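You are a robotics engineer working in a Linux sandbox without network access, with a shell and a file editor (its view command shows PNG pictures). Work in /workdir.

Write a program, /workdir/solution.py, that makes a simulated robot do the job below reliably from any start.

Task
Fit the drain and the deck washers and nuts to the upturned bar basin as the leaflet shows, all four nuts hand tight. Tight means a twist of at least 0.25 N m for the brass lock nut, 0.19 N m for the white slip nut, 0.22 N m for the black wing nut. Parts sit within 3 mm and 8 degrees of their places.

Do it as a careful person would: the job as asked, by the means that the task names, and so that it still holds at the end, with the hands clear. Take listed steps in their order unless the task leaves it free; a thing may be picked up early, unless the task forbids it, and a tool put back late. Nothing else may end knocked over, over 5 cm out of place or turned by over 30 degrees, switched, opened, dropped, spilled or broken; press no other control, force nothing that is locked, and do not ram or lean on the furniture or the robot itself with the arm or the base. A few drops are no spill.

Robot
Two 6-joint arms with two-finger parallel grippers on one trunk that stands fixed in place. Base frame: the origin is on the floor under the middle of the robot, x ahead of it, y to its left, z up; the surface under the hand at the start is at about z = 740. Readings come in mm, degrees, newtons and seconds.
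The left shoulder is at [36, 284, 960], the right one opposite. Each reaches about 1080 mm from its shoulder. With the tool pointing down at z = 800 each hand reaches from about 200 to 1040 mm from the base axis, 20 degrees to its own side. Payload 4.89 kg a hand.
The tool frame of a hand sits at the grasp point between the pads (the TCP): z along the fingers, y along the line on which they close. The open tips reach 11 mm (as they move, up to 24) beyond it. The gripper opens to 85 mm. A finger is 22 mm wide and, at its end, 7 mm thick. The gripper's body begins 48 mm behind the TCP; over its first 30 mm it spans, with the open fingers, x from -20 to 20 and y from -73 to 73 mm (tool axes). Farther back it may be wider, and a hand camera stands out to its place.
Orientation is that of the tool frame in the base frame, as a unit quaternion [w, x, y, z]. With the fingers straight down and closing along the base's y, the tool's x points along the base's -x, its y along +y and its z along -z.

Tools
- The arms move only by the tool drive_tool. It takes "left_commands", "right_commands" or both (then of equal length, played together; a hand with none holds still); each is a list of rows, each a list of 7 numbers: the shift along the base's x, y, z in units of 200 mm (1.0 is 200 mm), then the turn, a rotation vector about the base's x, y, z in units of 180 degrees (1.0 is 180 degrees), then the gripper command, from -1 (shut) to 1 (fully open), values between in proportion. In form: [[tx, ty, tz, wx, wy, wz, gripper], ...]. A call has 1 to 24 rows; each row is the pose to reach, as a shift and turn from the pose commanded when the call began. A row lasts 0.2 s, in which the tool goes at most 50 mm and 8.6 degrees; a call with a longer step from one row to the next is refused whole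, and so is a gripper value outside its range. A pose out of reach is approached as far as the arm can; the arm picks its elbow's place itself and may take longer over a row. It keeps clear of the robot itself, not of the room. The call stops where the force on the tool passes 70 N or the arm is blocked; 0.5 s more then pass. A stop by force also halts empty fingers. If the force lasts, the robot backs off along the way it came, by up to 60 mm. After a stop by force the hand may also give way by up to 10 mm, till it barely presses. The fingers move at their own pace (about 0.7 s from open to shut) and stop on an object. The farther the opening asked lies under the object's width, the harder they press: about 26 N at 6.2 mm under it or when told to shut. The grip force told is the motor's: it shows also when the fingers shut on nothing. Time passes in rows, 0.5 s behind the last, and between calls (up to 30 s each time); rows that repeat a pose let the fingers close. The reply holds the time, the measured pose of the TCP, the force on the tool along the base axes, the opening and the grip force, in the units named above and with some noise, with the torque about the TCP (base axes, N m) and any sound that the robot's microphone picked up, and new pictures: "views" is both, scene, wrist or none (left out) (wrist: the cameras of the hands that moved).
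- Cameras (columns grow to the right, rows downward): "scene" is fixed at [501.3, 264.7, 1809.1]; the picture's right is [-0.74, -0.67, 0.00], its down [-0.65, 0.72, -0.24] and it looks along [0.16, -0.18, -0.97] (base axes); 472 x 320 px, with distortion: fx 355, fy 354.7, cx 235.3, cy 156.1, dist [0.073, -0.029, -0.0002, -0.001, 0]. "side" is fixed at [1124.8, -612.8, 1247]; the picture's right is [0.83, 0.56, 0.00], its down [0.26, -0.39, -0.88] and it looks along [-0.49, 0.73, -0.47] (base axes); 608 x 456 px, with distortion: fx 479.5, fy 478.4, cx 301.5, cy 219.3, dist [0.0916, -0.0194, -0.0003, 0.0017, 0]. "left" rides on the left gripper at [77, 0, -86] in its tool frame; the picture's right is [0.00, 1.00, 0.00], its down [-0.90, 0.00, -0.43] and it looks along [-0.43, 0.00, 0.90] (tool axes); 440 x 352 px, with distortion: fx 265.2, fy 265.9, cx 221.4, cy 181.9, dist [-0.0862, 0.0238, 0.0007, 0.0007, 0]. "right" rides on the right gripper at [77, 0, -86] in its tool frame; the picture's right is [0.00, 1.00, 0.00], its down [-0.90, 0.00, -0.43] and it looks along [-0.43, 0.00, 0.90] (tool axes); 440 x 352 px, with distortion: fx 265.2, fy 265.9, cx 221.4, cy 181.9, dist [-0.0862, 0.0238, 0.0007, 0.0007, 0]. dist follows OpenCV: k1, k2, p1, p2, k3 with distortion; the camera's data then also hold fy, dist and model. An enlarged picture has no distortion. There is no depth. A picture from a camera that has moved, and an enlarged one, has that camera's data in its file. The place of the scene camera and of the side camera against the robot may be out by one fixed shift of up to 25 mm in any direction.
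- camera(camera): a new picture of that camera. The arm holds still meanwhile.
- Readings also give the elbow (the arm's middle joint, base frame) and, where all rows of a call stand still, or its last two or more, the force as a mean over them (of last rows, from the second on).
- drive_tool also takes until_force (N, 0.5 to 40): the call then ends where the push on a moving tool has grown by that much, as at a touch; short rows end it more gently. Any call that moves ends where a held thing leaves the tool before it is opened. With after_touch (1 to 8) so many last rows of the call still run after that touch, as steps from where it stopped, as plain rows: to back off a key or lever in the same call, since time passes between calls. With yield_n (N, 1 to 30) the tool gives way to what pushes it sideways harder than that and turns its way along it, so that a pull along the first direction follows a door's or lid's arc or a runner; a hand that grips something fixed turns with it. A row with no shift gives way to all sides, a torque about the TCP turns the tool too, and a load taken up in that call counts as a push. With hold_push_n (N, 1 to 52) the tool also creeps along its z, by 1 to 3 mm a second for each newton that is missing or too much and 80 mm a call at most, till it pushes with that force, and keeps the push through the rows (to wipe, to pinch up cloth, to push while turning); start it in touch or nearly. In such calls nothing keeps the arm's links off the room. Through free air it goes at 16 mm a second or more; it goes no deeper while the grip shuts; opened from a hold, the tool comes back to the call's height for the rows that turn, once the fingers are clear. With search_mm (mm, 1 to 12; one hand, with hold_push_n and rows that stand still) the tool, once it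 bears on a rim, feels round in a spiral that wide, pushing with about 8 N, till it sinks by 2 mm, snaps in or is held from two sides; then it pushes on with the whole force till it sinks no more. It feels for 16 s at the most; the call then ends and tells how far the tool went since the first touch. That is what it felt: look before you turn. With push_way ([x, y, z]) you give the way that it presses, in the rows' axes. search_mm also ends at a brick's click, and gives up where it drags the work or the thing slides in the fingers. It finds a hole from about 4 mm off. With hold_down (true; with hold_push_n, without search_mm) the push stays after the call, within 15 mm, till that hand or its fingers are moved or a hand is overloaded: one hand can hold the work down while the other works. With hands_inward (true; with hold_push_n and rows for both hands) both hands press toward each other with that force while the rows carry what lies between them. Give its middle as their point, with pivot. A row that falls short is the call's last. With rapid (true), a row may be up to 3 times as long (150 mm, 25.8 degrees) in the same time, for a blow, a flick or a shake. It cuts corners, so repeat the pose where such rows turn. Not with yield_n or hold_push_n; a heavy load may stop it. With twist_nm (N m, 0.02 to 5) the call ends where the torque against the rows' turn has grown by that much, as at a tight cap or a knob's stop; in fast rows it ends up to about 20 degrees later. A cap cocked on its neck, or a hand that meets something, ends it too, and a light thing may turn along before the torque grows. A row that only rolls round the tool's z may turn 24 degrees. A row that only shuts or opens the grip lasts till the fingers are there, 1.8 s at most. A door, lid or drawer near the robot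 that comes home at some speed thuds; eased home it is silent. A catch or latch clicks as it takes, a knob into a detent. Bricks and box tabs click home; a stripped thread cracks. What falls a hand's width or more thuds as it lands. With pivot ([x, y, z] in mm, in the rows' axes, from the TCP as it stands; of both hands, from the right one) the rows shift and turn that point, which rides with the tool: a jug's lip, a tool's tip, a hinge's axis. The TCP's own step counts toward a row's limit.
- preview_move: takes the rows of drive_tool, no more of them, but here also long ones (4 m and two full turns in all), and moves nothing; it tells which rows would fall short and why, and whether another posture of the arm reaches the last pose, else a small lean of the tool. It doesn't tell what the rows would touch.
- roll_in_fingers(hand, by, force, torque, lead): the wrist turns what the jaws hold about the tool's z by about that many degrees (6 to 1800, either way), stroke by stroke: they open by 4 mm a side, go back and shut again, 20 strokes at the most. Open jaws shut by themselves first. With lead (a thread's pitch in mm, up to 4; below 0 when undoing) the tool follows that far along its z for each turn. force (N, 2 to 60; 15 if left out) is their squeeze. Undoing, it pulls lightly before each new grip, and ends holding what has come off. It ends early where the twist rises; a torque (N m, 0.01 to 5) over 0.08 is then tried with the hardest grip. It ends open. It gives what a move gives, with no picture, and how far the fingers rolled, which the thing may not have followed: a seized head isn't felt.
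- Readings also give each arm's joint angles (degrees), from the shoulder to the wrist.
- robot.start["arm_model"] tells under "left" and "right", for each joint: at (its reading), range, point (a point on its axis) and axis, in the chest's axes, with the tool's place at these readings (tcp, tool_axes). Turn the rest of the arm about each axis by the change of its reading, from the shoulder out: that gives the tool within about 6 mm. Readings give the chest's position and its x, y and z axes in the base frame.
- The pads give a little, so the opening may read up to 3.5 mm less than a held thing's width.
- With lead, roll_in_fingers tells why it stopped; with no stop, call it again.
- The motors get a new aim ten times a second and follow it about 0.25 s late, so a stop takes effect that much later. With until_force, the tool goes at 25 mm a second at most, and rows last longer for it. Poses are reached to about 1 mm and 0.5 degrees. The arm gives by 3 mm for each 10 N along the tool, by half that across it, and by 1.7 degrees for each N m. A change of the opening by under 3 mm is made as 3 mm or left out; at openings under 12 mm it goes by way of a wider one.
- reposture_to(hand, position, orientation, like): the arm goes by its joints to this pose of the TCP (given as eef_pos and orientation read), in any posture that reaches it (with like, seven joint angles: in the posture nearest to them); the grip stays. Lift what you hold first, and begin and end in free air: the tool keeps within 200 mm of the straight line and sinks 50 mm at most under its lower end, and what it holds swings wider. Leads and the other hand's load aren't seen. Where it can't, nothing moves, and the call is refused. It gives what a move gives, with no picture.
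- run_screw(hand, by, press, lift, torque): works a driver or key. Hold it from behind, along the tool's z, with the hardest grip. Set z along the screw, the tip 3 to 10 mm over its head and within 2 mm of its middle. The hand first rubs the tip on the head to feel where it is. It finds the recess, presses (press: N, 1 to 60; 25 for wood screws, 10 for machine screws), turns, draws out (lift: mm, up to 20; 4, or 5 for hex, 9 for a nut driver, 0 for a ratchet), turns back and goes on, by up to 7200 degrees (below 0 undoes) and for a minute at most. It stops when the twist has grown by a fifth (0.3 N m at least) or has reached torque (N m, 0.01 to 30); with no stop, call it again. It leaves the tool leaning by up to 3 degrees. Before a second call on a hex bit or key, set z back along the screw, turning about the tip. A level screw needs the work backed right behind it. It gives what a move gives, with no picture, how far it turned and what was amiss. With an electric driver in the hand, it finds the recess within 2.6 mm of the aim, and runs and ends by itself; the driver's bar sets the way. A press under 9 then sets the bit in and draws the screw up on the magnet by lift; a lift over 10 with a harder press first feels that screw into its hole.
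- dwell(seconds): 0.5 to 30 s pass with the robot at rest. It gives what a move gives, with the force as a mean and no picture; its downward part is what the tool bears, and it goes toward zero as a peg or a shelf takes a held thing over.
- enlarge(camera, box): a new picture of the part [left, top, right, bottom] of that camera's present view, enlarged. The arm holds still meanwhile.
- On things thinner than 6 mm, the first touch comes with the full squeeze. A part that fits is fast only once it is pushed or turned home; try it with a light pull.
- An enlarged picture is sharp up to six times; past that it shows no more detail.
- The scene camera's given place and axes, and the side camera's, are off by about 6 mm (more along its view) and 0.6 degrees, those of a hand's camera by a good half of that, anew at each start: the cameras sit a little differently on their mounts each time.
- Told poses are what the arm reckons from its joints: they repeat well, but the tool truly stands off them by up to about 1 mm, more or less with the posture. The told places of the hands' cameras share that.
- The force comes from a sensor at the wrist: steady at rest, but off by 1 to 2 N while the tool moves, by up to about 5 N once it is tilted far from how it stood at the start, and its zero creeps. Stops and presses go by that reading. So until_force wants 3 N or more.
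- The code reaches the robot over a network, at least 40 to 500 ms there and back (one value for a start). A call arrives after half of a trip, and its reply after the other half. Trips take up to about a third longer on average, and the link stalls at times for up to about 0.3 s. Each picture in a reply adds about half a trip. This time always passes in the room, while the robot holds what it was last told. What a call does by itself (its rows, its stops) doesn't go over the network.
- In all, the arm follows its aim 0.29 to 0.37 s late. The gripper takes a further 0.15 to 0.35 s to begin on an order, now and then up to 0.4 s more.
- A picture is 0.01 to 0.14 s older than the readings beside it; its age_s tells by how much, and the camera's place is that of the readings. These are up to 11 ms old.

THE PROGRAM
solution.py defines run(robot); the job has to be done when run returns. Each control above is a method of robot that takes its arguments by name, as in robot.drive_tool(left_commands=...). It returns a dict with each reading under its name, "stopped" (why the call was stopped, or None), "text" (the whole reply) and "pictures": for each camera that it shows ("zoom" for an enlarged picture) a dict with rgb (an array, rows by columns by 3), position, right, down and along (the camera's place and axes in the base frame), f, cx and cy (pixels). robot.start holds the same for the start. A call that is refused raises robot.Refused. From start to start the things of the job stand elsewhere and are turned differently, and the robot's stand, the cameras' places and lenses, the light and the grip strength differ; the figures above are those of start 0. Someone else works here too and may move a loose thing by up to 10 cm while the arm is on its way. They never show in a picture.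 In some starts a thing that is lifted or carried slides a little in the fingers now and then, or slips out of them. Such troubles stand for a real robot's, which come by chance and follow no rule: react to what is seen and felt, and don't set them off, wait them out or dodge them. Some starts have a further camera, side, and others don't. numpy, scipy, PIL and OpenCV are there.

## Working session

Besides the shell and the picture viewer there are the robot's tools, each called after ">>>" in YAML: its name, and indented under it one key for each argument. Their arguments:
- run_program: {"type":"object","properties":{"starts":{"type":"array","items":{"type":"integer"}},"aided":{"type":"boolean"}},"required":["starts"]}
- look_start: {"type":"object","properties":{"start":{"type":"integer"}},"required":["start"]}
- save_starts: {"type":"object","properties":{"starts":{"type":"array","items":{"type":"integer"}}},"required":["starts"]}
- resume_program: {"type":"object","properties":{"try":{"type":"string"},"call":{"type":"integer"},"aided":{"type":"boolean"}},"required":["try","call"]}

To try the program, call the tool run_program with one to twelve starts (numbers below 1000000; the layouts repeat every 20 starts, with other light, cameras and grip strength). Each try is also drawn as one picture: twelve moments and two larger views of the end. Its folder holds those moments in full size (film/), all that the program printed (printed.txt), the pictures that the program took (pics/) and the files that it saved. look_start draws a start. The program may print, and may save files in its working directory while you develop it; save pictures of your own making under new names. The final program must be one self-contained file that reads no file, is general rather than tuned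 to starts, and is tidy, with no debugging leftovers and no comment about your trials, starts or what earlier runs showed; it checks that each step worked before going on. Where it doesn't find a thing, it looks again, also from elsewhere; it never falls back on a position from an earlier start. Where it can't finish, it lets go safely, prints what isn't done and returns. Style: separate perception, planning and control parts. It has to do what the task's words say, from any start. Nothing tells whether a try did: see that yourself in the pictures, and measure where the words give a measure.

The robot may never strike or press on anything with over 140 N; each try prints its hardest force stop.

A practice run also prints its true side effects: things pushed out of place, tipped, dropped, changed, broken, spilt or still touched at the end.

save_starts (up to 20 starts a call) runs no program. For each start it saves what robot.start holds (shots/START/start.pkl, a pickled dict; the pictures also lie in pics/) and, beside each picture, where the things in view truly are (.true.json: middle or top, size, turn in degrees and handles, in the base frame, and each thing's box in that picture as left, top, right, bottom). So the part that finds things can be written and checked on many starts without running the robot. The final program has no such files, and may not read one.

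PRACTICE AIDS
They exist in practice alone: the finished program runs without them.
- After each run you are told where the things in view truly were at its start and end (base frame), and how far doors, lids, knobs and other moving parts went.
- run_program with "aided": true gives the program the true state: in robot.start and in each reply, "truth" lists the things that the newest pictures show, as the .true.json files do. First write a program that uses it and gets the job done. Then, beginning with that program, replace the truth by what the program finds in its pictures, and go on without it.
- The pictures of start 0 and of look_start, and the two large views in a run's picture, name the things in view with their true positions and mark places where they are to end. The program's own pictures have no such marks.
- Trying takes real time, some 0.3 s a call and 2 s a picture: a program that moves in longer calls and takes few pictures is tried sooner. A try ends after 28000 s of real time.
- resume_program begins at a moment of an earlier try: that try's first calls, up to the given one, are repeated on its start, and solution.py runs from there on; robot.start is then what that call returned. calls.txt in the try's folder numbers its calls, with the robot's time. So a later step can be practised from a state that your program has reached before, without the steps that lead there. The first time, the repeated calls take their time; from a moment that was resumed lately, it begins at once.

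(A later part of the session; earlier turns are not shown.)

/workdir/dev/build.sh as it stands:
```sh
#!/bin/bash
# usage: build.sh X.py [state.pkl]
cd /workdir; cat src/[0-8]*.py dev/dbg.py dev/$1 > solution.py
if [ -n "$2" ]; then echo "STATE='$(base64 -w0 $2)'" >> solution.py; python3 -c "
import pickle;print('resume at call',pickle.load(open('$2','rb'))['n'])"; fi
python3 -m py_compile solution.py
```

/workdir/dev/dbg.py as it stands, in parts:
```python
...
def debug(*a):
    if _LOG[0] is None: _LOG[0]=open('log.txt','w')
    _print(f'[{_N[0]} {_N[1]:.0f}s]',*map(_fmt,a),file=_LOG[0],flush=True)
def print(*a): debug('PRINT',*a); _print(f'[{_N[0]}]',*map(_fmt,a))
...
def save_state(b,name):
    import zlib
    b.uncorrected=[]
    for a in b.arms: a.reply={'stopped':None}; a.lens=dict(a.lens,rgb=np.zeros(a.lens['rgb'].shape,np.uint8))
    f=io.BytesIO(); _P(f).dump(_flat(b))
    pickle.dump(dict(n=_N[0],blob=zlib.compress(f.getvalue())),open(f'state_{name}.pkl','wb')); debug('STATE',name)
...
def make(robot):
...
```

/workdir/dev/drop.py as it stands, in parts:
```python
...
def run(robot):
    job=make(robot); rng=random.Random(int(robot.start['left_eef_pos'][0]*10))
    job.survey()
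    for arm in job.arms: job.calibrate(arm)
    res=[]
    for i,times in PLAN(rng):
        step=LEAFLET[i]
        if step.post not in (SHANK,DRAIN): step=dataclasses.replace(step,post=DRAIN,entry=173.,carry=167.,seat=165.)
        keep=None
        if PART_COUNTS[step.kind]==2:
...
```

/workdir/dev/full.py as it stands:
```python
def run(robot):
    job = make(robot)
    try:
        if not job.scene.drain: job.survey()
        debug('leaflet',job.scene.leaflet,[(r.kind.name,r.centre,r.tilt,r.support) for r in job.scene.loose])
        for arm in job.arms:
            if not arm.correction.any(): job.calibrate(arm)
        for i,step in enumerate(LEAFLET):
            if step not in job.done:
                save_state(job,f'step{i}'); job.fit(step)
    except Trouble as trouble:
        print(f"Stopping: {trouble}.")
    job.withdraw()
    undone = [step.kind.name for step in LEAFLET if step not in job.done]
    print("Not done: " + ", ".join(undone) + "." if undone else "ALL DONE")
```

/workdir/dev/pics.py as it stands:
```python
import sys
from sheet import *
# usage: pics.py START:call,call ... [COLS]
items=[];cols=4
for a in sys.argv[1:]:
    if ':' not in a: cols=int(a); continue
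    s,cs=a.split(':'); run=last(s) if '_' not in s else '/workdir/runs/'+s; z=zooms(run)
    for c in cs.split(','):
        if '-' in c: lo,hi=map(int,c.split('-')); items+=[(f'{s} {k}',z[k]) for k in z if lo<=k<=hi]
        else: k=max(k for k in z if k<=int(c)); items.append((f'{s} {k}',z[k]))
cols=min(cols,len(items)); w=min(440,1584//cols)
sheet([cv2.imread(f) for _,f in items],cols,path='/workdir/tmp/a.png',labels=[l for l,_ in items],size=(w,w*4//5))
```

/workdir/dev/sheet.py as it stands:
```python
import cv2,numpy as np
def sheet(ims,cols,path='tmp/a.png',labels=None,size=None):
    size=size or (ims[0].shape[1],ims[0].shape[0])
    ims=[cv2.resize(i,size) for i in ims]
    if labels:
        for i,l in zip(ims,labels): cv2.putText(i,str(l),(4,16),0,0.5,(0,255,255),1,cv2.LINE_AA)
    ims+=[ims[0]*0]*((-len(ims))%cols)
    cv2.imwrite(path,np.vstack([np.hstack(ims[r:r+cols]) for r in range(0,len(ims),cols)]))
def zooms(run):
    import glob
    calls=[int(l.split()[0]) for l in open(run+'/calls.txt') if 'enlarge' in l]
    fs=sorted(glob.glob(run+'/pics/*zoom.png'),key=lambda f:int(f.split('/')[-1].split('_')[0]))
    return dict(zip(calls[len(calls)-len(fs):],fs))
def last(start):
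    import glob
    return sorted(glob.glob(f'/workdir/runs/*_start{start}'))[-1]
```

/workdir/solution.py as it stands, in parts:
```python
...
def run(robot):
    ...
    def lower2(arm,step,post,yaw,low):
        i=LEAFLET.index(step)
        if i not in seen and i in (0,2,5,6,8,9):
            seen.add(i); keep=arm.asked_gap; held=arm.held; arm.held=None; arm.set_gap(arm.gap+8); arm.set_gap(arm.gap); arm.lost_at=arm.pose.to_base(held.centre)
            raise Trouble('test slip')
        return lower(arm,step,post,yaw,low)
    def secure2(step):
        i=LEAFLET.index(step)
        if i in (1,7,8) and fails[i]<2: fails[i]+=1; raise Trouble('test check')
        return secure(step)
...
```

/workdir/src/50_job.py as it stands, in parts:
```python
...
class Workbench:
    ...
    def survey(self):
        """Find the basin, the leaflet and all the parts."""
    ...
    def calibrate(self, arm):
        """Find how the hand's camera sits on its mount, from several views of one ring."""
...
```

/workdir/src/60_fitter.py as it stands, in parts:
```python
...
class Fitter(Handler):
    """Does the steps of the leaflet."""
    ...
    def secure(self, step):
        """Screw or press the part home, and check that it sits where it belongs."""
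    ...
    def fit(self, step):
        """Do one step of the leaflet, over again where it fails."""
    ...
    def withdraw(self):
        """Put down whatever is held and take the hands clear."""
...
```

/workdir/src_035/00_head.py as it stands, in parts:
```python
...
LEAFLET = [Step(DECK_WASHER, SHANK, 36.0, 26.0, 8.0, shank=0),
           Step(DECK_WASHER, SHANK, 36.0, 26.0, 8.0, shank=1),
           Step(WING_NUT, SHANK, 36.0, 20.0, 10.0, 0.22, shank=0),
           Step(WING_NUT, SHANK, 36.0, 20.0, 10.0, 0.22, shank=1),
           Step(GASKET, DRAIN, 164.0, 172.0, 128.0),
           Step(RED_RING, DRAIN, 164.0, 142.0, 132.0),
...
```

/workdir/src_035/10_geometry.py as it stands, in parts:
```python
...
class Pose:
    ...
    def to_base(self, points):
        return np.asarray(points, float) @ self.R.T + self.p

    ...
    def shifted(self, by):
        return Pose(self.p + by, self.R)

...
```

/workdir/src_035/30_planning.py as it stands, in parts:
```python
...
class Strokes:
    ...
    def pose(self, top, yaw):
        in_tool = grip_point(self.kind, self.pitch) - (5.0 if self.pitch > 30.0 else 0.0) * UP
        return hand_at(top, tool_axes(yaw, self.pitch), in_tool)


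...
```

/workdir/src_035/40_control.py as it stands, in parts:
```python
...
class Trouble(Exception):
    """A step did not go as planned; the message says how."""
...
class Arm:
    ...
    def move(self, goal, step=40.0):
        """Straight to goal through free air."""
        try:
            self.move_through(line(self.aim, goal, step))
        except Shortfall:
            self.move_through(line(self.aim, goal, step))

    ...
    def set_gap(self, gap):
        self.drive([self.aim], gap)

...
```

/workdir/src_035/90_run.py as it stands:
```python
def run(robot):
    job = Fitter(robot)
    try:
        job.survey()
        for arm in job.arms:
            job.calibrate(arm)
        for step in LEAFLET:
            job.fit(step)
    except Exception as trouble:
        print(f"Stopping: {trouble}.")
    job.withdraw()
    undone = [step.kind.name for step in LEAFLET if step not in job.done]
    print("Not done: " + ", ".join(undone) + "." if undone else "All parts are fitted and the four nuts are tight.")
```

```bash
cd /workdir/dev; cat > late.py <<'EOF'
# test: parts let go just over their posts (some off the axis); tp washer and tailpiece taken off again
def run(robot):
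    job = make(robot); job.survey()
    for arm in job.arms: job.calibrate(arm)
    lower=job.lower; secure=job.secure; seen=set(); fails=Counter()
    off=[0,0,6,25][int(abs(robot.start['left_eef_pos'][2])*10)%4]
    debug('OFFSET',off)
    def lower2(arm,step,post,yaw,low):
        i=LEAFLET.index(step)
        if i not in seen and i in (4,5,6,7,8,9):
            if off: arm.move(arm.aim.shifted(np.array([0,off,3.0])))
            seen.add(i); keep=arm.asked_gap; held=arm.held; arm.held=None; arm.set_gap(arm.gap+8); arm.set_gap(arm.gap); arm.lost_at=arm.pose.to_base(held.centre)
            raise Trouble('test slip')
        return lower(arm,step,post,yaw,low)
    def secure2(step):
        i=LEAFLET.index(step)
        if i in (5,7,8) and fails[i]<2: fails[i]+=1; raise Trouble('test check')
        return secure(step)
    job.lower=lower2; job.secure=secure2
    global troubled
    troubled=lambda b:None
    try:
        for i,step in enumerate(LEAFLET): 
            save_state(job,f'step{i}'); job.fit(step)
        print('ALL DONE')
    except Trouble as t: print('Stopping',t)
    job.withdraw()
EOF
./build.sh late.py; cat dbg.py
```

```text
import pickle, base64, time, io
np.set_printoptions(precision=1,suppress=True,linewidth=220)
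def _fmt(a):
    if isinstance(a,(float,np.floating)): return f'{a:.2f}'
    if isinstance(a,(tuple,list)): return '('+', '.join(_fmt(x) for x in a)+')'
    return str(a)
_N=[0,0.0]; _LOG=[None]; _print=print
def debug(*a):
    if _LOG[0] is None: _LOG[0]=open('log.txt','w')
    _print(f'[{_N[0]} {_N[1]:.0f}s]',*map(_fmt,a),file=_LOG[0],flush=True)
def print(*a): debug('PRINT',*a); _print(f'[{_N[0]}]',*map(_fmt,a))
class Spy:
    def __init__(s,r): s.r=r; s.start=r.start; s.Refused=r.Refused; s.truth={}; s.last={}
    def __getattr__(s,n):
        f=getattr(s.r,n)
        def g(**k):
            o=f(**k); _N[0]+=1; _N[1]=o.get('time_s',_N[1]); s.last=o
            for l in o['text'].split('\n'):
                if any(w in l for w in ('sound','heard','micro','crack','thud','click')): debug('TEXT',l)
            if o.get('stopped') and not any(w in o['stopped'] for w in ('as was asked','amount asked','it sank')): debug('STOP',o['stopped'][:150],o.get('left_finger_gap'),o.get('right_finger_gap'))
            return o
        return g
_NAMED={k:v for k,v in list(globals().items()) if isinstance(v,Kind)}; _NAMED.update({f'step{i}':s for i,s in enumerate(LEAFLET)})
class _P(pickle.Pickler):
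    def persistent_id(s,o):
        if isinstance(o,(Kind,Step)): return next(k for k,v in _NAMED.items() if v is o)
        if isinstance(o,Spy): return 'robot'
        if isinstance(o,type) and globals().get(o.__name__) is o and o.__module__==Kind.__module__: return 'class '+o.__name__
def save_state(b,name):
    import zlib
    b.uncorrected=[]
    for a in b.arms: a.reply={'stopped':None}; a.lens=dict(a.lens,rgb=np.zeros(a.lens['rgb'].shape,np.uint8))
    f=io.BytesIO(); _P(f).dump(_flat(b))
    pickle.dump(dict(n=_N[0],blob=zlib.compress(f.getvalue())),open(f'state_{name}.pkl','wb')); debug('STATE',name)
def _flat(o,memo=None):
    memo={} if memo is None else memo
    if id(o) in memo: return memo[id(o)][0]
    if isinstance(o,(Kind,Step,Spy)): return o
    if type(o).__module__==Kind.__module__ and hasattr(o,'__dict__') and not isinstance(o,type):
        d={'__c':type(o).__name__}; memo[id(o)]=(d,o); d.update({k:_flat(v,memo) for k,v in o.__dict__.items()}); return d
    if isinstance(o,(list,tuple)): return type(o)(_flat(v,memo) for v in o)
    if type(o) is dict: return {k:_flat(v,memo) for k,v in o.items()}
    return o
def _unflat(o,memo):
    if id(o) in memo: return memo[id(o)]
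    if type(o) is dict and '__c' in o:
        x=object.__new__(globals()[o['__c']]); memo[id(o)]=x
        x.__dict__.update({k:_unflat(v,memo) for k,v in o.items() if k!='__c'}); return x
    if isinstance(o,(list,tuple)): return type(o)(_unflat(v,memo) for v in o)
    if type(o) is dict: return {k:_unflat(v,memo) for k,v in o.items()}
    return o
def make(robot):
    import zlib
    spy=Spy(robot)
    if 'STATE' not in globals(): return Fitter(spy)
    st=pickle.loads(base64.b64decode(STATE)); _N[0]=st['n']
    class U(pickle.Unpickler):
        def persistent_load(s,k): return spy if k=='robot' else _NAMED[k]
    flat=U(io.BytesIO(zlib.decompress(st['blob']))).load(); b=_unflat(flat,{})
    return b
def show(a,tag=''): debug(tag,'p',a.pose.p,'yaw',a.pose.yaw,'F',a.force,'T',list(a.torque),'gap',a.gap,(a.reply['stopped'] or '')[:110])
def truth(b,word): debug('TRUTH',[(t['centre'],t['yaw'],t['tilt']) for t in b.arms[0].robot.last.get('truth',[]) if word in t['name']])
def troubled(b): save_state(b,f'trouble{_N[0]}')
```

>>> run_program:
  starts: [411,413,416,418]

```text
start 411: the program crashed; ended at 120 s after 72 calls; force stops 0; side effects: none; picture: runs/036_start411/film.png
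truly, at the start (base frame, mm): upturned bar basin middle [806.0, 82.0, 822.0], turned -87.0 degrees; black drain gasket middle [650.0, 310.0, 754.0], turned -90.0 degrees; red friction ring middle [740.0, 310.0, 753.0], turned -90.0 degrees; white tailpiece washer middle [647.0, 448.0, 746.0], turned -72.0 degrees; chrome tailpiece middle [665.0, -287.0, 790.0], turned 30.0 degrees; steel deck washer middle [653.0, -179.0, 753.0], turned -92.0 degrees; steel deck washer middle [726.0, -180.0, 753.0], turned -90.0 degrees; brass lock nut middle [751.0, 427.0, 746.0], turned 169.0 degrees; white slip nut middle [816.0, -178.0, 748.0], turned 21.0 degrees; black wing nut middle [672.0, 526.0, 758.0], turned -98.0 degrees; black wing nut middle [876.0, -337.0, 758.0], turned -131.0 degrees
truly, at the end (base frame, mm): upturned bar basin middle [806.0, 82.0, 822.0], turned -87.0 degrees; black drain gasket middle [650.0, 310.0, 754.0], turned -90.0 degrees; red friction ring middle [740.0, 310.0, 753.0], turned -90.0 degrees; white tailpiece washer middle [647.0, 448.0, 746.0], turned -72.0 degrees; chrome tailpiece middle [665.0, -287.0, 790.0], turned 30.0 degrees; steel deck washer middle [653.0, -179.0, 753.0], turned -92.0 degrees; steel deck washer middle [726.0, -180.0, 753.0], turned -90.0 degrees; brass lock nut middle [751.0, 427.0, 746.0], turned 169.0 degrees; white slip nut middle [816.0, -178.0, 748.0], turned 21.0 degrees; black wing nut middle [672.0, 526.0, 758.0], turned -98.0 degrees; black wing nut middle [876.0, -337.0, 758.0], turned -131.0 degrees
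Traceback (most recent call last):
  File "solution.py", line 2279, in run
    save_state(job,f'step{i}'); job.fit(step)
    ~~~~~~~~~~^^^^^^^^^^^^^^^^
  File "solution.py", line 2225, in save_state
    f=io.BytesIO(); _P(f).dump(_flat(b))
                    ~~~~~~~~~~^^^^^^^^^^
AttributeError: Can't get local object 'run.<locals>.lower2'

start 413: the program crashed; ended at 149 s after 89 calls; force stops 0; side effects: none; picture: runs/036_start413/film.png
truly, at the start (base frame, mm): upturned bar basin middle [653.0, 95.0, 822.0], turned -89.0 degrees; black drain gasket middle [600.0, 360.0, 754.0], turned -90.0 degrees; red friction ring middle [712.0, 362.0, 753.0], turned -93.0 degrees; white tailpiece washer middle [751.0, 541.0, 746.0], turned 57.0 degrees; chrome tailpiece middle [629.0, -230.0, 790.0], turned 92.0 degrees; steel deck washer middle [608.0, -130.0, 753.0], turned -90.0 degrees; steel deck washer middle [676.0, -130.0, 753.0], turned -90.0 degrees; brass lock nut middle [526.0, 495.0, 746.0], turned 164.0 degrees; white slip nut middle [802.0, -163.0, 748.0], turned -71.0 degrees; black wing nut middle [885.0, 363.0, 758.0], turned 153.0 degrees; black wing nut middle [732.0, -252.0, 758.0], turned 104.0 degrees
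truly, at the end (base frame, mm): upturned bar basin middle [653.0, 95.0, 822.0], turned -89.0 degrees; black drain gasket middle [600.0, 360.0, 754.0], turned -90.0 degrees; red friction ring middle [712.0, 362.0, 753.0], turned -93.0 degrees; white tailpiece washer middle [751.0, 541.0, 746.0], turned 57.0 degrees; chrome tailpiece middle [629.0, -230.0, 790.0], turned 92.0 degrees; steel deck washer middle [608.0, -130.0, 753.0], turned -90.0 degrees; steel deck washer middle [676.0, -130.0, 753.0], turned -90.0 degrees; brass lock nut middle [526.0, 495.0, 746.0], turned 164.0 degrees; white slip nut middle [802.0, -163.0, 748.0], turned -71.0 degrees; black wing nut middle [885.0, 363.0, 758.0], turned 153.0 degrees; black wing nut middle [732.0, -252.0, 758.0], turned 104.0 degrees; leaflet middle [1020.0, -12.0, 873.0], turned -92.0 degrees
Traceback (most recent call last):
  File "solution.py", line 2279, in run
    save_state(job,f'step{i}'); job.fit(step)
    ~~~~~~~~~~^^^^^^^^^^^^^^^^
  File "solution.py", line 2225, in save_state
    f=io.BytesIO(); _P(f).dump(_flat(b))
                    ~~~~~~~~~~^^^^^^^^^^
AttributeError: Can't get local object 'run.<locals>.lower2'

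start 416: the program crashed; ended at 129 s after 78 calls; force stops 0; side effects: none; picture: runs/036_start416/film.png
truly, at the start (base frame, mm): upturned bar basin middle [789.0, 72.0, 822.0], turned 173.0 degrees; black drain gasket middle [650.0, 310.0, 754.0], turned -90.0 degrees; red friction ring middle [740.0, 310.0, 753.0], turned -90.0 degrees; white tailpiece washer middle [819.0, 429.0, 746.0], turned 138.0 degrees; chrome tailpiece middle [613.0, -336.0, 790.0], turned -112.0 degrees; steel deck washer middle [658.0, -180.0, 753.0], turned -90.0 degrees; steel deck washer middle [726.0, -180.0, 753.0], turned -90.0 degrees; brass lock nut middle [980.0, 432.0, 746.0], turned -174.0 degrees; white slip nut middle [876.0, -168.0, 748.0], turned -36.0 degrees; black wing nut middle [729.0, 473.0, 758.0], turned 82.0 degrees; black wing nut middle [825.0, -279.0, 758.0], turned -72.0 degrees
truly, at the end (base frame, mm): upturned bar basin middle [789.0, 72.0, 822.0], turned 173.0 degrees; black drain gasket middle [650.0, 310.0, 754.0], turned -90.0 degrees; red friction ring middle [740.0, 310.0, 753.0], turned -90.0 degrees; white tailpiece washer middle [819.0, 429.0, 746.0], turned 138.0 degrees; chrome tailpiece middle [613.0, -336.0, 790.0], turned -112.0 degrees; steel deck washer middle [658.0, -180.0, 753.0], turned -90.0 degrees; steel deck washer middle [726.0, -180.0, 753.0], turned -90.0 degrees; brass lock nut middle [980.0, 432.0, 746.0], turned -174.0 degrees; white slip nut middle [876.0, -168.0, 748.0], turned -36.0 degrees; black wing nut middle [729.0, 473.0, 758.0], turned 82.0 degrees; black wing nut middle [825.0, -279.0, 758.0], turned -72.0 degrees
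Traceback (most recent call last):
  File "solution.py", line 2279, in run
    save_state(job,f'step{i}'); job.fit(step)
    ~~~~~~~~~~^^^^^^^^^^^^^^^^
  File "solution.py", line 2225, in save_state
    f=io.BytesIO(); _P(f).dump(_flat(b))
                    ~~~~~~~~~~^^^^^^^^^^
AttributeError: Can't get local object 'run.<locals>.lower2'

start 418: the program crashed; ended at 132 s after 74 calls; force stops 0; side effects: none; picture: runs/036_start418/film.png
truly, at the start (base frame, mm): upturned bar basin middle [760.0, 122.0, 822.0], turned 170.0 degrees; black drain gasket middle [649.0, 361.0, 754.0], turned -89.0 degrees; red friction ring middle [756.0, 364.0, 753.0], turned -89.0 degrees; white tailpiece washer middle [779.0, 510.0, 746.0], turned -14.0 degrees; chrome tailpiece middle [571.0, -151.0, 790.0], turned 28.0 degrees; steel deck washer middle [658.0, -130.0, 753.0], turned -90.0 degrees; steel deck washer middle [726.0, -130.0, 753.0], turned -90.0 degrees; brass lock nut middle [646.0, 463.0, 746.0], turned -107.0 degrees; white slip nut middle [758.0, -229.0, 748.0], turned 8.0 degrees; black wing nut middle [596.0, 548.0, 758.0], turned 29.0 degrees; black wing nut middle [737.0, -330.0, 758.0], turned -114.0 degrees
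truly, at the end (base frame, mm): upturned bar basin middle [760.0, 122.0, 822.0], turned 170.0 degrees; black drain gasket middle [649.0, 361.0, 754.0], turned -89.0 degrees; red friction ring middle [756.0, 364.0, 753.0], turned -89.0 degrees; white tailpiece washer middle [779.0, 510.0, 746.0], turned -14.0 degrees; chrome tailpiece middle [571.0, -151.0, 790.0], turned 28.0 degrees; steel deck washer middle [658.0, -130.0, 753.0], turned -90.0 degrees; steel deck washer middle [726.0, -130.0, 753.0], turned -90.0 degrees; brass lock nut middle [646.0, 463.0, 746.0], turned -107.0 degrees; white slip nut middle [758.0, -229.0, 748.0], turned 8.0 degrees; black wing nut middle [596.0, 548.0, 758.0], turned 29.0 degrees; black wing nut middle [737.0, -330.0, 758.0], turned -114.0 degrees; leaflet middle [1089.0, 10.0, 873.0], turned -91.0 degrees
Traceback (most recent call last):
  File "solution.py", line 2279, in run
    save_state(job,f'step{i}'); job.fit(step)
    ~~~~~~~~~~^^^^^^^^^^^^^^^^
  File "solution.py", line 2225, in save_state
    f=io.BytesIO(); _P(f).dump(_flat(b))
                    ~~~~~~~~~~^^^^^^^^^^
AttributeError: Can't get local object 'run.<locals>.lower2'
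```

```bash
cd /workdir/dev; cat > late.py <<'EOF'
# test: parts let go just over their posts (some off the axis); tp washer and tailpiece taken off again
def run(robot):
    job = make(robot)
    if not job.scene.drain: job.survey()
    for arm in job.arms:
        if not arm.correction.any(): job.calibrate(arm)
    lower=job.lower; secure=job.secure; seen=set(); fails=Counter()
    off=[0,0,6,25][int(abs(robot.start['left_eef_pos'][2])*10)%4]
    debug('OFFSET',off)
    def lower2(self,arm,step,post,yaw,low):
        i=LEAFLET.index(step)
        if i not in seen and i in (4,5,6,7,8,9):
            if off: arm.move(arm.aim.shifted(np.array([0,off,3.0])))
            seen.add(i); keep=arm.asked_gap; held=arm.held; arm.held=None; arm.set_gap(arm.gap+8); arm.set_gap(arm.gap); arm.lost_at=arm.pose.to_base(held.centre)
            raise Trouble('test slip')
        return lower(arm,step,post,yaw,low)
    def secure2(self,step):
        i=LEAFLET.index(step)
        if i in (5,7,8) and fails[i]<2: fails[i]+=1; raise Trouble('test check')
        return secure(step)
    Fitter.lower=lower2; Fitter.secure=secure2
    try:
        for i,step in enumerate(LEAFLET): 
            if step not in job.done: save_state(job,f'step{i}'); job.fit(step)
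        print('ALL DONE')
    except Trouble as t: print('Stopping',t)
    job.withdraw()
EOF
./build.sh late.py
```

```text
(no output)
```

>>> run_program:
  starts: [411,413,416,418]

```text
start 411: the program ran to its end; ended at 1508 s after 779 calls; force stops 0; side effects: none; picture: runs/037_start411/film.png
truly, at the start (base frame, mm): upturned bar basin middle [806.0, 82.0, 822.0], turned -87.0 degrees; black drain gasket middle [650.0, 310.0, 754.0], turned -90.0 degrees; red friction ring middle [740.0, 310.0, 753.0], turned -90.0 degrees; white tailpiece washer middle [647.0, 448.0, 746.0], turned -72.0 degrees; chrome tailpiece middle [665.0, -287.0, 790.0], turned 30.0 degrees; steel deck washer middle [653.0, -179.0, 753.0], turned -92.0 degrees; steel deck washer middle [726.0, -180.0, 753.0], turned -90.0 degrees; brass lock nut middle [751.0, 427.0, 746.0], turned 169.0 degrees; white slip nut middle [816.0, -178.0, 748.0], turned 21.0 degrees; black wing nut middle [672.0, 526.0, 758.0], turned -98.0 degrees; black wing nut middle [876.0, -337.0, 758.0], turned -131.0 degrees
truly, at the end (base frame, mm): upturned bar basin middle [805.0, 82.0, 822.0], turned -87.0 degrees; black drain gasket middle [847.0, 83.0, 870.0], turned -93.0 degrees; red friction ring middle [847.0, 110.0, 891.0], turned -36.0 degrees; white tailpiece washer middle [647.0, 448.0, 746.0], turned -72.0 degrees; chrome tailpiece middle [665.0, -287.0, 790.0], turned 30.0 degrees; steel deck washer middle [677.0, 151.0, 749.0], turned -139.0 degrees; steel deck washer middle [684.0, 1.0, 749.0], turned -130.0 degrees; brass lock nut middle [751.0, 427.0, 746.0], turned 169.0 degrees; white slip nut middle [816.0, -178.0, 748.0], turned 21.0 degrees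; black wing nut middle [677.0, 151.0, 768.0], turned 172.0 degrees; black wing nut middle [684.0, 1.0, 768.0], turned 171.0 degrees
[408] Trying again: test slip.
[493] Trying again: test slip.
[778] Stopping the red friction ring was not found

start 413: the program ran to its end; ended at 996 s after 482 calls; force stops 0; side effects: none; picture: runs/037_start413/film.png
truly, at the start (base frame, mm): upturned bar basin middle [653.0, 95.0, 822.0], turned -89.0 degrees; black drain gasket middle [600.0, 360.0, 754.0], turned -90.0 degrees; red friction ring middle [712.0, 362.0, 753.0], turned -93.0 degrees; white tailpiece washer middle [751.0, 541.0, 746.0], turned 57.0 degrees; chrome tailpiece middle [629.0, -230.0, 790.0], turned 92.0 degrees; steel deck washer middle [608.0, -130.0, 753.0], turned -90.0 degrees; steel deck washer middle [676.0, -130.0, 753.0], turned -90.0 degrees; brass lock nut middle [526.0, 495.0, 746.0], turned 164.0 degrees; white slip nut middle [802.0, -163.0, 748.0], turned -71.0 degrees; black wing nut middle [885.0, 363.0, 758.0], turned 153.0 degrees; black wing nut middle [732.0, -252.0, 758.0], turned 104.0 degrees
truly, at the end (base frame, mm): upturned bar basin middle [653.0, 95.0, 822.0], turned -89.0 degrees; black drain gasket middle [720.0, 86.0, 891.0], turned -62.0 degrees; red friction ring middle [712.0, 362.0, 753.0], turned -93.0 degrees; white tailpiece washer middle [751.0, 541.0, 746.0], turned 57.0 degrees; chrome tailpiece middle [629.0, -230.0, 790.0], turned 92.0 degrees; steel deck washer middle [527.0, 168.0, 749.0], turned -130.0 degrees; steel deck washer middle [530.0, 18.0, 749.0], turned -130.0 degrees; brass lock nut middle [526.0, 495.0, 746.0], turned 164.0 degrees; white slip nut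 middle [802.0, -163.0, 748.0], turned -71.0 degrees; black wing nut middle [527.0, 168.0, 768.0], turned 160.0 degrees; black wing nut middle [529.0, 18.0, 768.0], turned 168.0 degrees
[406] Trying again: the fingers missed the black drain gasket.
[423] Trying again: the black drain gasket slipped out of the left hand.
[439] Trying again: no way was found to take the black drain gasket.
[445] Trying again: no way was found to take the black drain gasket.
[451] Trying again: no way was found to take the black drain gasket.
[457] Trying again: no way was found to take the black drain gasket.
[463] Trying again: no way was found to take the black drain gasket.
[469] Trying again: no way was found to take the black drain gasket.
[475] Trying again: no way was found to take the black drain gasket.
[481] Trying again: no way was found to take the black drain gasket.
[481] Stopping the black drain gasket could not be fitted

start 416: the program ran to its end; ended at 1765 s after 862 calls; force stops 0; side effects: none; picture: runs/037_start416/film.png
truly, at the start (base frame, mm): upturned bar basin middle [789.0, 72.0, 822.0], turned 173.0 degrees; black drain gasket middle [650.0, 310.0, 754.0], turned -90.0 degrees; red friction ring middle [740.0, 310.0, 753.0], turned -90.0 degrees; white tailpiece washer middle [819.0, 429.0, 746.0], turned 138.0 degrees; chrome tailpiece middle [613.0, -336.0, 790.0], turned -112.0 degrees; steel deck washer middle [658.0, -180.0, 753.0], turned -90.0 degrees; steel deck washer middle [726.0, -180.0, 753.0], turned -90.0 degrees; brass lock nut middle [980.0, 432.0, 746.0], turned -174.0 degrees; white slip nut middle [876.0, -168.0, 748.0], turned -36.0 degrees; black wing nut middle [729.0, 473.0, 758.0], turned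 82.0 degrees; black wing nut middle [825.0, -279.0, 758.0], turned -72.0 degrees
truly, at the end (base frame, mm): upturned bar basin middle [788.0, 72.0, 822.0], turned 173.0 degrees; black drain gasket middle [783.0, 30.0, 870.0], turned -92.0 degrees; red friction ring middle [783.0, 31.0, 873.0], turned -113.0 degrees; white tailpiece washer middle [783.0, 30.0, 907.0], turned 134.0 degrees; chrome tailpiece middle [783.0, 30.0, 955.0], turned 170.0 degrees; steel deck washer middle [879.0, 186.0, 749.0], turned -151.0 degrees; steel deck washer middle [731.0, 206.0, 749.0], turned -150.0 degrees; brass lock nut middle [783.0, 30.0, 880.0], turned -179.0 degrees; white slip nut middle [783.0, 30.0, 903.0], turned -32.0 degrees; black wing nut middle [730.0, 205.0, 768.0], turned -69.0 degrees; black wing nut middle [879.0, 186.0, 768.0], turned -54.0 degrees
[427] Trying again: test slip.
[460] Trying again: test slip.
[462] Trying again: test check.
[462] Trying again: test check.
[509] Trying again: test slip.
[679] Trying again: test slip.
[681] Trying again: test check.
[681] Trying again: test check.
[721] Trying again: test slip.
[723] Trying again: test check.
[723] Trying again: test check.
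[766] Trying again: test slip.
[861] ALL DONE

start 418: the program ran to its end; ended at 1715 s after 752 calls; force stops 0; side effects: none; picture: runs/037_start418/film.png
truly, at the start (base frame, mm): upturned bar basin middle [760.0, 122.0, 822.0], turned 170.0 degrees; black drain gasket middle [649.0, 361.0, 754.0], turned -89.0 degrees; red friction ring middle [756.0, 364.0, 753.0], turned -89.0 degrees; white tailpiece washer middle [779.0, 510.0, 746.0], turned -14.0 degrees; chrome tailpiece middle [571.0, -151.0, 790.0], turned 28.0 degrees; steel deck washer middle [658.0, -130.0, 753.0], turned -90.0 degrees; steel deck washer middle [726.0, -130.0, 753.0], turned -90.0 degrees; brass lock nut middle [646.0, 463.0, 746.0], turned -107.0 degrees; white slip nut middle [758.0, -229.0, 748.0], turned 8.0 degrees; black wing nut middle [596.0, 548.0, 758.0], turned 29.0 degrees; black wing nut middle [737.0, -330.0, 758.0], turned -114.0 degrees
truly, at the end (base frame, mm): upturned bar basin middle [760.0, 122.0, 822.0], turned 170.0 degrees; black drain gasket middle [753.0, 80.0, 870.0], turned -89.0 degrees; red friction ring middle [753.0, 81.0, 873.0], turned -91.0 degrees; white tailpiece washer middle [752.0, 81.0, 907.0], turned -15.0 degrees; chrome tailpiece middle [753.0, 81.0, 955.0], turned -31.0 degrees; steel deck washer middle [856.0, 231.0, 749.0], turned -150.0 degrees; steel deck washer middle [709.0, 258.0, 749.0], turned -150.0 degrees; brass lock nut middle [752.0, 81.0, 880.0], turned -110.0 degrees; white slip nut middle [752.0, 81.0, 903.0], turned 13.0 degrees; black wing nut middle [708.0, 258.0, 768.0], turned -54.0 degrees; black wing nut middle [856.0, 232.0, 768.0], turned 140.0 degrees
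[403] Trying again: test slip.
[435] Trying again: test slip.
[437] Trying again: test check.
[437] Trying again: test check.
[485] Trying again: test slip.
[565] Trying again: test slip.
[567] Trying again: test check.
[567] Trying again: test check.
[607] Trying again: test slip.
[609] Trying again: test check.
[609] Trying again: test check.
[653] Trying again: test slip.
[751] ALL DONE
```

```bash
cd /workdir/dev; grep -n OFFSET ../runs/037_*/log.txt; awk '/STATE step4/{f=1} f' ../runs/037_start413/log.txt | head -50 | cut -c1-260; python3 pics.py 037_start413:396-440 4
```

```text
../runs/037_start411/log.txt:18:[72 119s] OFFSET 25
../runs/037_start413/log.txt:22:[76 122s] OFFSET 6
../runs/037_start416/log.txt:22:[79 127s] OFFSET 0
../runs/037_start418/log.txt:18:[74 128s] OFFSET 0
[391 721s] STATE step4
[397 742s] inspect [602.7 360.4 740. ] left
[397 742s] resting black drain gasket ([601.2 360.5 753.5], 13.40, 102.10, 0.75)
[397 742s] aside black drain gasket [601.2 360.5 753.5] 13.40 102.10 left Grasp(yaw=np.float64(10.0), pitch=0.0, opening=15.2, shallow=3.0, cost=np.float64(1.5403797988515562))
[403 756s] down False -2.4 p [604.3 340.5 778.9] yaw 9.87 F [-0.2  0.2  1.8] T (0.03, 0.01, 0.03) gap 15.40 
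[406 760s] PRINT Trying again: the fingers missed the black drain gasket.
[406 760s] STATE trouble406
[410 772s] resting black drain gasket ([602.  357.4 750.7], 4.35, 171.69, 0.79)
[410 772s] confirm ((black drain gasket, 0.83)) ((black drain gasket, [601.9 357.4 752.7], 4.35, 0.79), (black drain gasket, [601.9 357.4 752.4], 4.37, 0.79))
[416 789s] hover black drain gasket left -20.00 0.00 3.00 [601.  357.4 756. ] ([601.3 357.1 755.4], 1.90, 0.67)
[419 795s] down True 0.5 p [592.7 333.8 776.4] yaw -19.92 F [-0.2 -0.2  0.8] T (0.03, -0.01, -0.02) gap 15.70 stopped in row 10 (left hand): the force on the tool changed by as much as was asked; the commanded pose now l
[422 798s] held ([-0.5 -0.1  0.1], 1.90, 0.58) gap 7.70
[423 801s] PRINT Trying again: the black drain gasket slipped out of the left hand.
[423 801s] STATE trouble423
[424 810s] STOP stopped in row 1 (left hand): the held thing left the tool; the commanded pose is now the measured one 0.00 17.60
[429 818s] resting white slip nut ([728.1 134.9 898.9], 89.72, 133.07, 0.19)
[429 818s] resting black drain gasket None
[429 818s] confirm ((white slip nut, 0.60), (black drain gasket, 0.46)) ()
[432 828s] inspect [724.8  89.2 868. ] left
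[432 828s] resting black drain gasket ([721.4  85.2 888.5], 50.29, -22.17, 0.65)
[436 832s] resting white slip nut ([740.8  83.6 899.5], 61.72, -126.98, 0.29)
[436 832s] confirm ((white slip nut, 0.57)) ()
[437 832s] resting black drain gasket ([721.1  84.6 896.8], 44.74, -24.71, 0.37)
[437 832s] confirm ((black drain gasket, 0.65)) ((black drain gasket, [723.4  85.  889.4], 51.19, 0.69))
[439 837s] inspect [722.   85.6 868. ] left
[439 837s] resting black drain gasket ([720.9  85.4 889.6], 50.05, -21.97, 0.61)
[439 837s] PRINT Trying again: no way was found to take the black drain gasket.
[439 837s] STATE trouble439
[442 849s] resting white slip nut ([740.6  83.2 899.1], 63.02, -125.61, 0.29)
[442 849s] confirm ((white slip nut, 0.57)) ()
[443 849s] resting black drain gasket ([720.8  84.6 897.1], 44.68, -24.98, 0.35)
[443 849s] confirm ((black drain gasket, 0.61)) ((black drain gasket, [723.1  85.  889.5], 51.16, 0.67))
[445 855s] inspect [721.7  85.6 868. ] left
[445 855s] resting black drain gasket ([721.1  84.9 889.7], 50.08, -21.99, 0.64)
[445 855s] PRINT Trying again: no way was found to take the black drain gasket.
[445 855s] STATE trouble445
[448 867s] resting white slip nut ([736.1  88.4 899.8], 63.07, -128.79, 0.27)
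[448 867s] confirm ((white slip nut, 0.57)) ()
[449 867s] resting black drain gasket ([706.   87.4 893.7], 39.31, 18.17, 0.27)
[449 867s] confirm ((black drain gasket, 0.64)) ((black drain gasket, [723.6  85.  889.7], 50.57, 0.69))
[451 873s] inspect [722.1  85.5 868. ] left
[451 873s] resting black drain gasket ([720.9  85.2 889. ], 50.09, -22.16, 0.64)
[451 873s] PRINT Trying again: no way was found to take the black drain gasket.
[451 873s] STATE trouble451
[454 886s] resting white slip nut ([740.9  83.2 899.2], 62.92, -125.75, 0.28)
[454 886s] confirm ((white slip nut, 0.60)) ()
[455 886s] resting black drain gasket ([721.1  84.6 896.9], 44.62, -24.62, 0.40)
[455 886s] confirm ((black drain gasket, 0.64)) ((black drain gasket, [723.7  85.  889.4], 50.55, 0.69))
[457 892s] inspect [722.2  85.6 868. ] left
[457 892s] resting black drain gasket ([721.2  85.1 888.9], 49.90, -22.39, 0.61)
```

View /workdir/tmp/a.png

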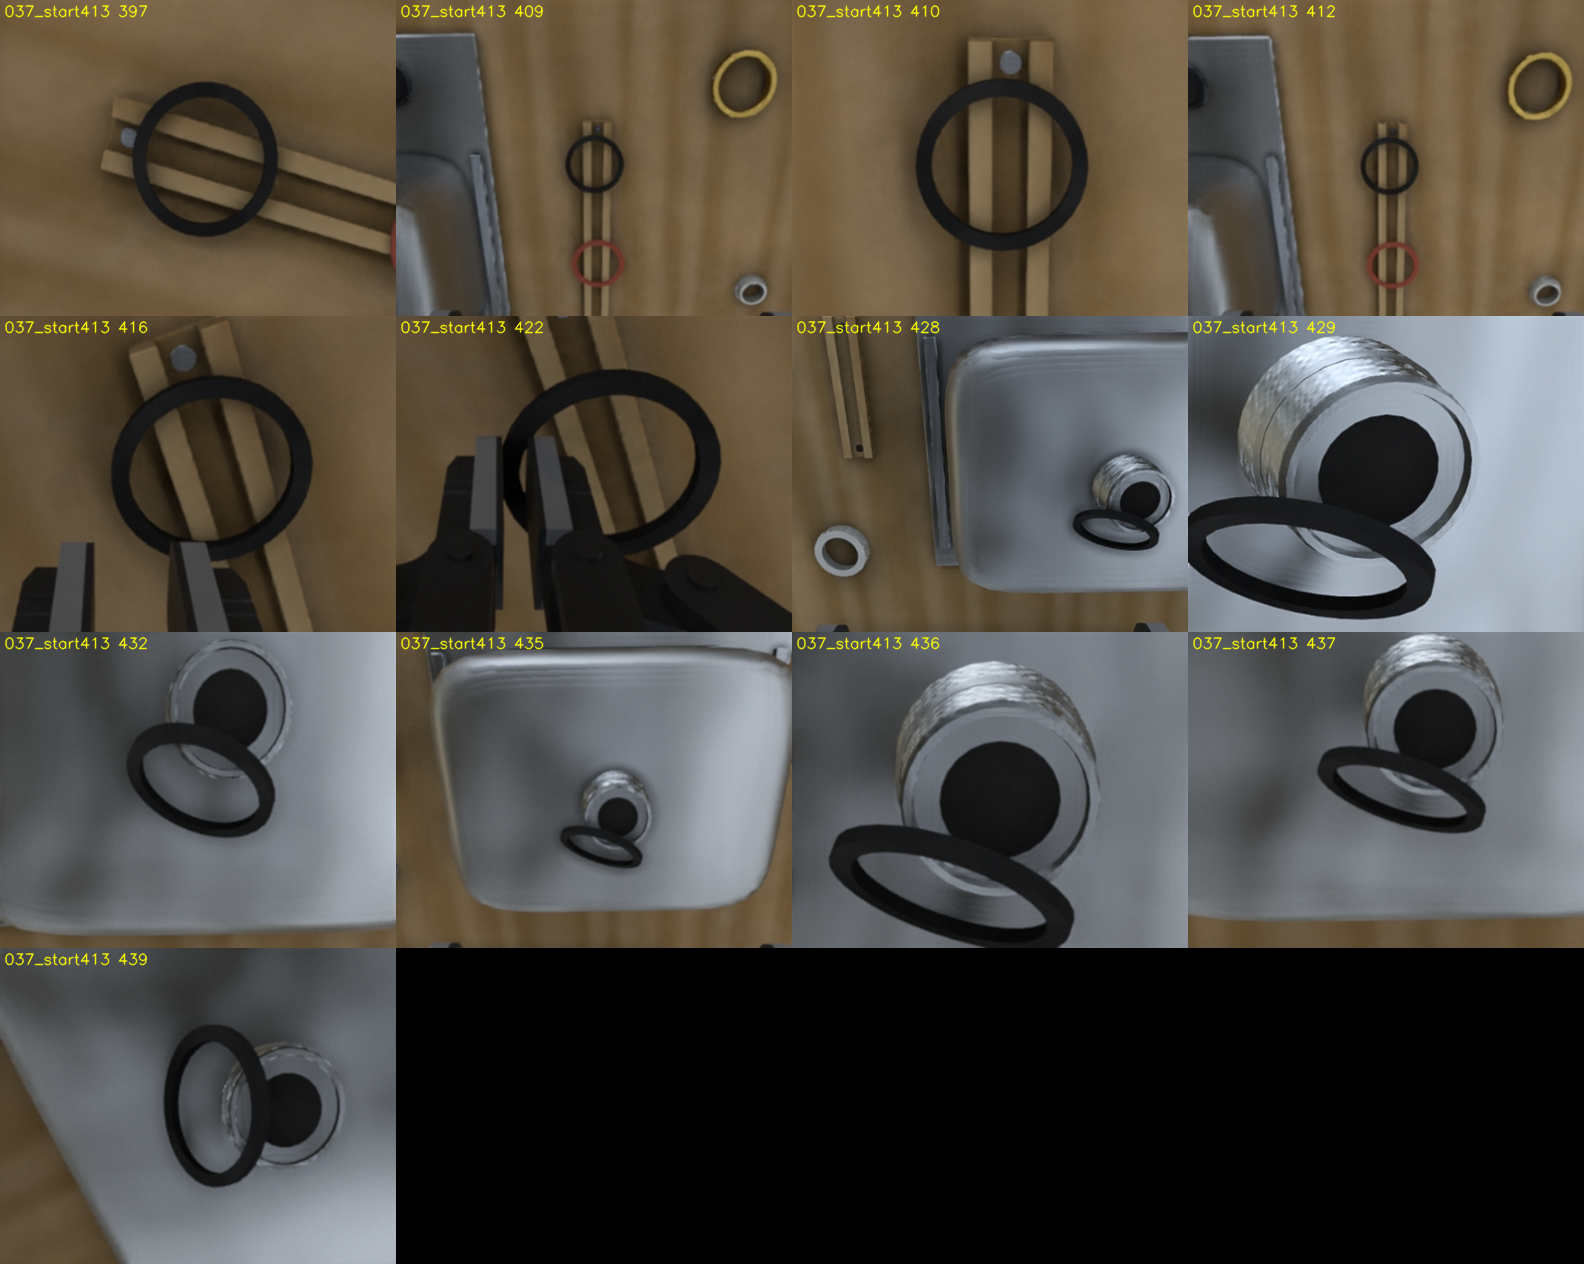

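```bash
cd /workdir/dev; grep -n "gasket" ../runs/037_start413/log.txt | head -12 | cut -c1-300; sed -n '418,427p' ../runs/037_start413/calls.txt | cut -c1-400; ls ../runs/037_start413/; grep -h "slipped out\|left the tool" ../runs/0[23]*/log.txt | cut -c1-200 | head -40
```

```text
6:[15 20s] resting black drain gasket ([602.8 362.9 754.9], 40.15, 135.58, 0.74)
7:[15 20s] confirm ((black drain gasket, 0.83)) ((black drain gasket, [601.8 363.8 756.5], 40.15, 0.74), (black drain gasket, [603.2 362.5 757.5], 3.33, 0.71))
15:[35 49s] resting black drain gasket ([606.2 362.3 752.5], 3.80, -164.10, 0.74)
16:[35 49s] confirm ((black drain gasket, 0.85)) ((black drain gasket, [606.  362.2 754.5], 3.80, 0.74), (black drain gasket, [605.9 362.2 755. ], 3.76, 0.74))
108:[397 742s] resting black drain gasket ([601.2 360.5 753.5], 13.40, 102.10, 0.75)
109:[397 742s] aside black drain gasket [601.2 360.5 753.5] 13.40 102.10 left Grasp(yaw=np.float64(10.0), pitch=0.0, opening=15.2, shallow=3.0, cost=np.float64(1.5403797988515562))
111:[406 760s] PRINT Trying again: the fingers missed the black drain gasket.
113:[410 772s] resting black drain gasket ([602.  357.4 750.7], 4.35, 171.69, 0.79)
114:[410 772s] confirm ((black drain gasket, 0.83)) ((black drain gasket, [601.9 357.4 752.7], 4.35, 0.79), (black drain gasket, [601.9 357.4 752.4], 4.37, 0.79))
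115:[416 789s] hover black drain gasket left -20.00 0.00 3.00 [601.  357.4 756. ] ([601.3 357.1 755.4], 1.90, 0.67)
118:[423 801s] PRINT Trying again: the black drain gasket slipped out of the left hand.
122:[429 818s] resting black drain gasket None
418 792.6 s drive_tool
419 795.2 s drive_tool
420 796.5 s drive_tool
421 797.5 s drive_tool
422 797.6 s enlarge
423 801.4 s drive_tool
424 809.8 s drive_tool
425 813.1 s drive_tool
426 816.4 s drive_tool
427 818.3 s drive_tool
calls.txt
film
film.png
log.txt
pics
printed.txt
solution.py
state_step0.pkl
state_step1.pkl
state_step2.pkl
state_step3.pkl
state_step4.pkl
state_trouble406.pkl
state_trouble423.pkl
state_trouble439.pkl
state_trouble445.pkl
state_trouble451.pkl
state_trouble457.pkl
state_trouble463.pkl
state_trouble469.pkl
state_trouble475.pkl
state_trouble481.pkl
[405 800s] STOP stopped in row 3 (left hand): the held thing left the tool; the commanded pose is now the measured one 49.70 17.60
[405 800s] PRINT Trying again: the left arm was stopped: stopped in row 3 (left hand): the held thing left the tool; the commanded pose is now the measured one.
[408 775s] STOP stopped in row 3 (left hand): the held thing left the tool; the commanded pose is now the measured one 49.30 18.50
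[408 775s] PRINT Trying again: the left arm was stopped: stopped in row 3 (left hand): the held thing left the tool; the commanded pose is now the measured one.
[395 865s] STOP stopped in row 2 (left hand): the held thing left the tool; the commanded pose is now the measured one 49.60 18.40
[441 973s] STOP stopped in row 6 (left hand): the held thing left the tool; the commanded pose is now the measured one 48.30 18.40
[442 975s] PRINT Trying again: the brass lock nut slipped out of the left hand.
[563 1239s] STOP stopped in row 1 (left hand): the held thing left the tool; the commanded pose is now the measured one 28.80 85.10
[564 1241s] PRINT Trying again: the chrome tailpiece slipped out of the left hand.
[406 837s] STOP stopped in row 2 (right hand): the held thing left the tool; the commanded pose is now the measured one 85.20 49.60
[105 184s] STOP stopped in row 2 (right hand): the held thing left the tool; the commanded pose is now the measured one 85.30 29.50
[379 712s] STOP stopped in row 6 (left hand): the held thing left the tool; the commanded pose is now the measured one 0.00 18.40
[380 713s] PRINT Trying again: the black drain gasket slipped out of the left hand.
[416 775s] STOP stopped in row 2 (left hand): the held thing left the tool; the commanded pose is now the measured one 49.70 18.40
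[460 866s] STOP stopped in row 2 (left hand): the held thing left the tool; the commanded pose is now the measured one 46.10 18.40
[461 867s] PRINT Trying again: the brass lock nut slipped out of the left hand.
[388 758s] STOP stopped in row 2 (right hand): the held thing left the tool; the commanded pose is now the measured one 85.30 48.10
[418 828s] STOP stopped in row 2 (right hand): the held thing left the tool; the commanded pose is now the measured one 67.50 46.70
[417 852s] STOP stopped in row 2 (left hand): the held thing left the tool; the commanded pose is now the measured one 49.70 17.60
[405 872s] STOP stopped in row 2 (left hand): the held thing left the tool; the commanded pose is now the measured one 48.70 18.30
[434 827s] STOP stopped in row 2 (left hand): the held thing left the tool; the commanded pose is now the measured one 48.50 18.50
[444 864s] STOP stopped in row 2 (left hand): the held thing left the tool; the commanded pose is now the measured one 49.60 38.90
[442 874s] STOP stopped in row 1 (left hand): the held thing left the tool; the commanded pose is now the measured one 48.90 18.30
[443 876s] PRINT Trying again: the brass lock nut slipped out of the left hand.
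[595 1177s] STOP stopped in row 6 (right hand): the held thing left the tool; the commanded pose is now the measured one 40.00 27.20
[596 1179s] PRINT Trying again: the chrome tailpiece slipped out of the right hand.
[426 833s] STOP stopped in row 2 (left hand): the held thing left the tool; the commanded pose is now the measured one 49.50 85.00
[162 357s] STOP stopped in row 4 (left hand): the held thing left the tool; the commanded pose is now the measured one 21.90 28.80
[163 359s] PRINT Trying again: the black wing nut slipped out of the left hand.
[414 823s] STOP stopped in row 2 (left hand): the held thing left the tool; the commanded pose is now the measured one 45.20 17.50
[457 919s] STOP stopped in row 2 (left hand): the held thing left the tool; the commanded pose is now the measured one 45.60 17.50
[458 921s] PRINT Trying again: the brass lock nut slipped out of the left hand.
[657 1274s] STOP stopped in row 4 (left hand): the held thing left the tool; the commanded pose is now the measured one 29.30 85.10
[658 1276s] PRINT Trying again: the chrome tailpiece slipped out of the left hand.
[426 876s] STOP stopped in row 2 (right hand): the held thing left the tool; the commanded pose is now the measured one 85.10 59.50
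[437 786s] STOP stopped in row 2 (left hand): the held thing left the tool; the commanded pose is now the measured one 50.20 38.90
[464 1079s] STOP stopped in row 2 (left hand): the held thing left the tool; the commanded pose is now the measured one 49.60 38.90
[351 794s] STOP stopped in row 1 (left hand): the held thing left the tool; the commanded pose is now the measured one 45.10 47.60
[130 239s] STOP stopped in row 20 (left hand): the held thing left the tool; the commanded pose is now the measured one 21.60 85.20
[131 241s] TROUBLE the black wing nut slipped out of the left hand
```

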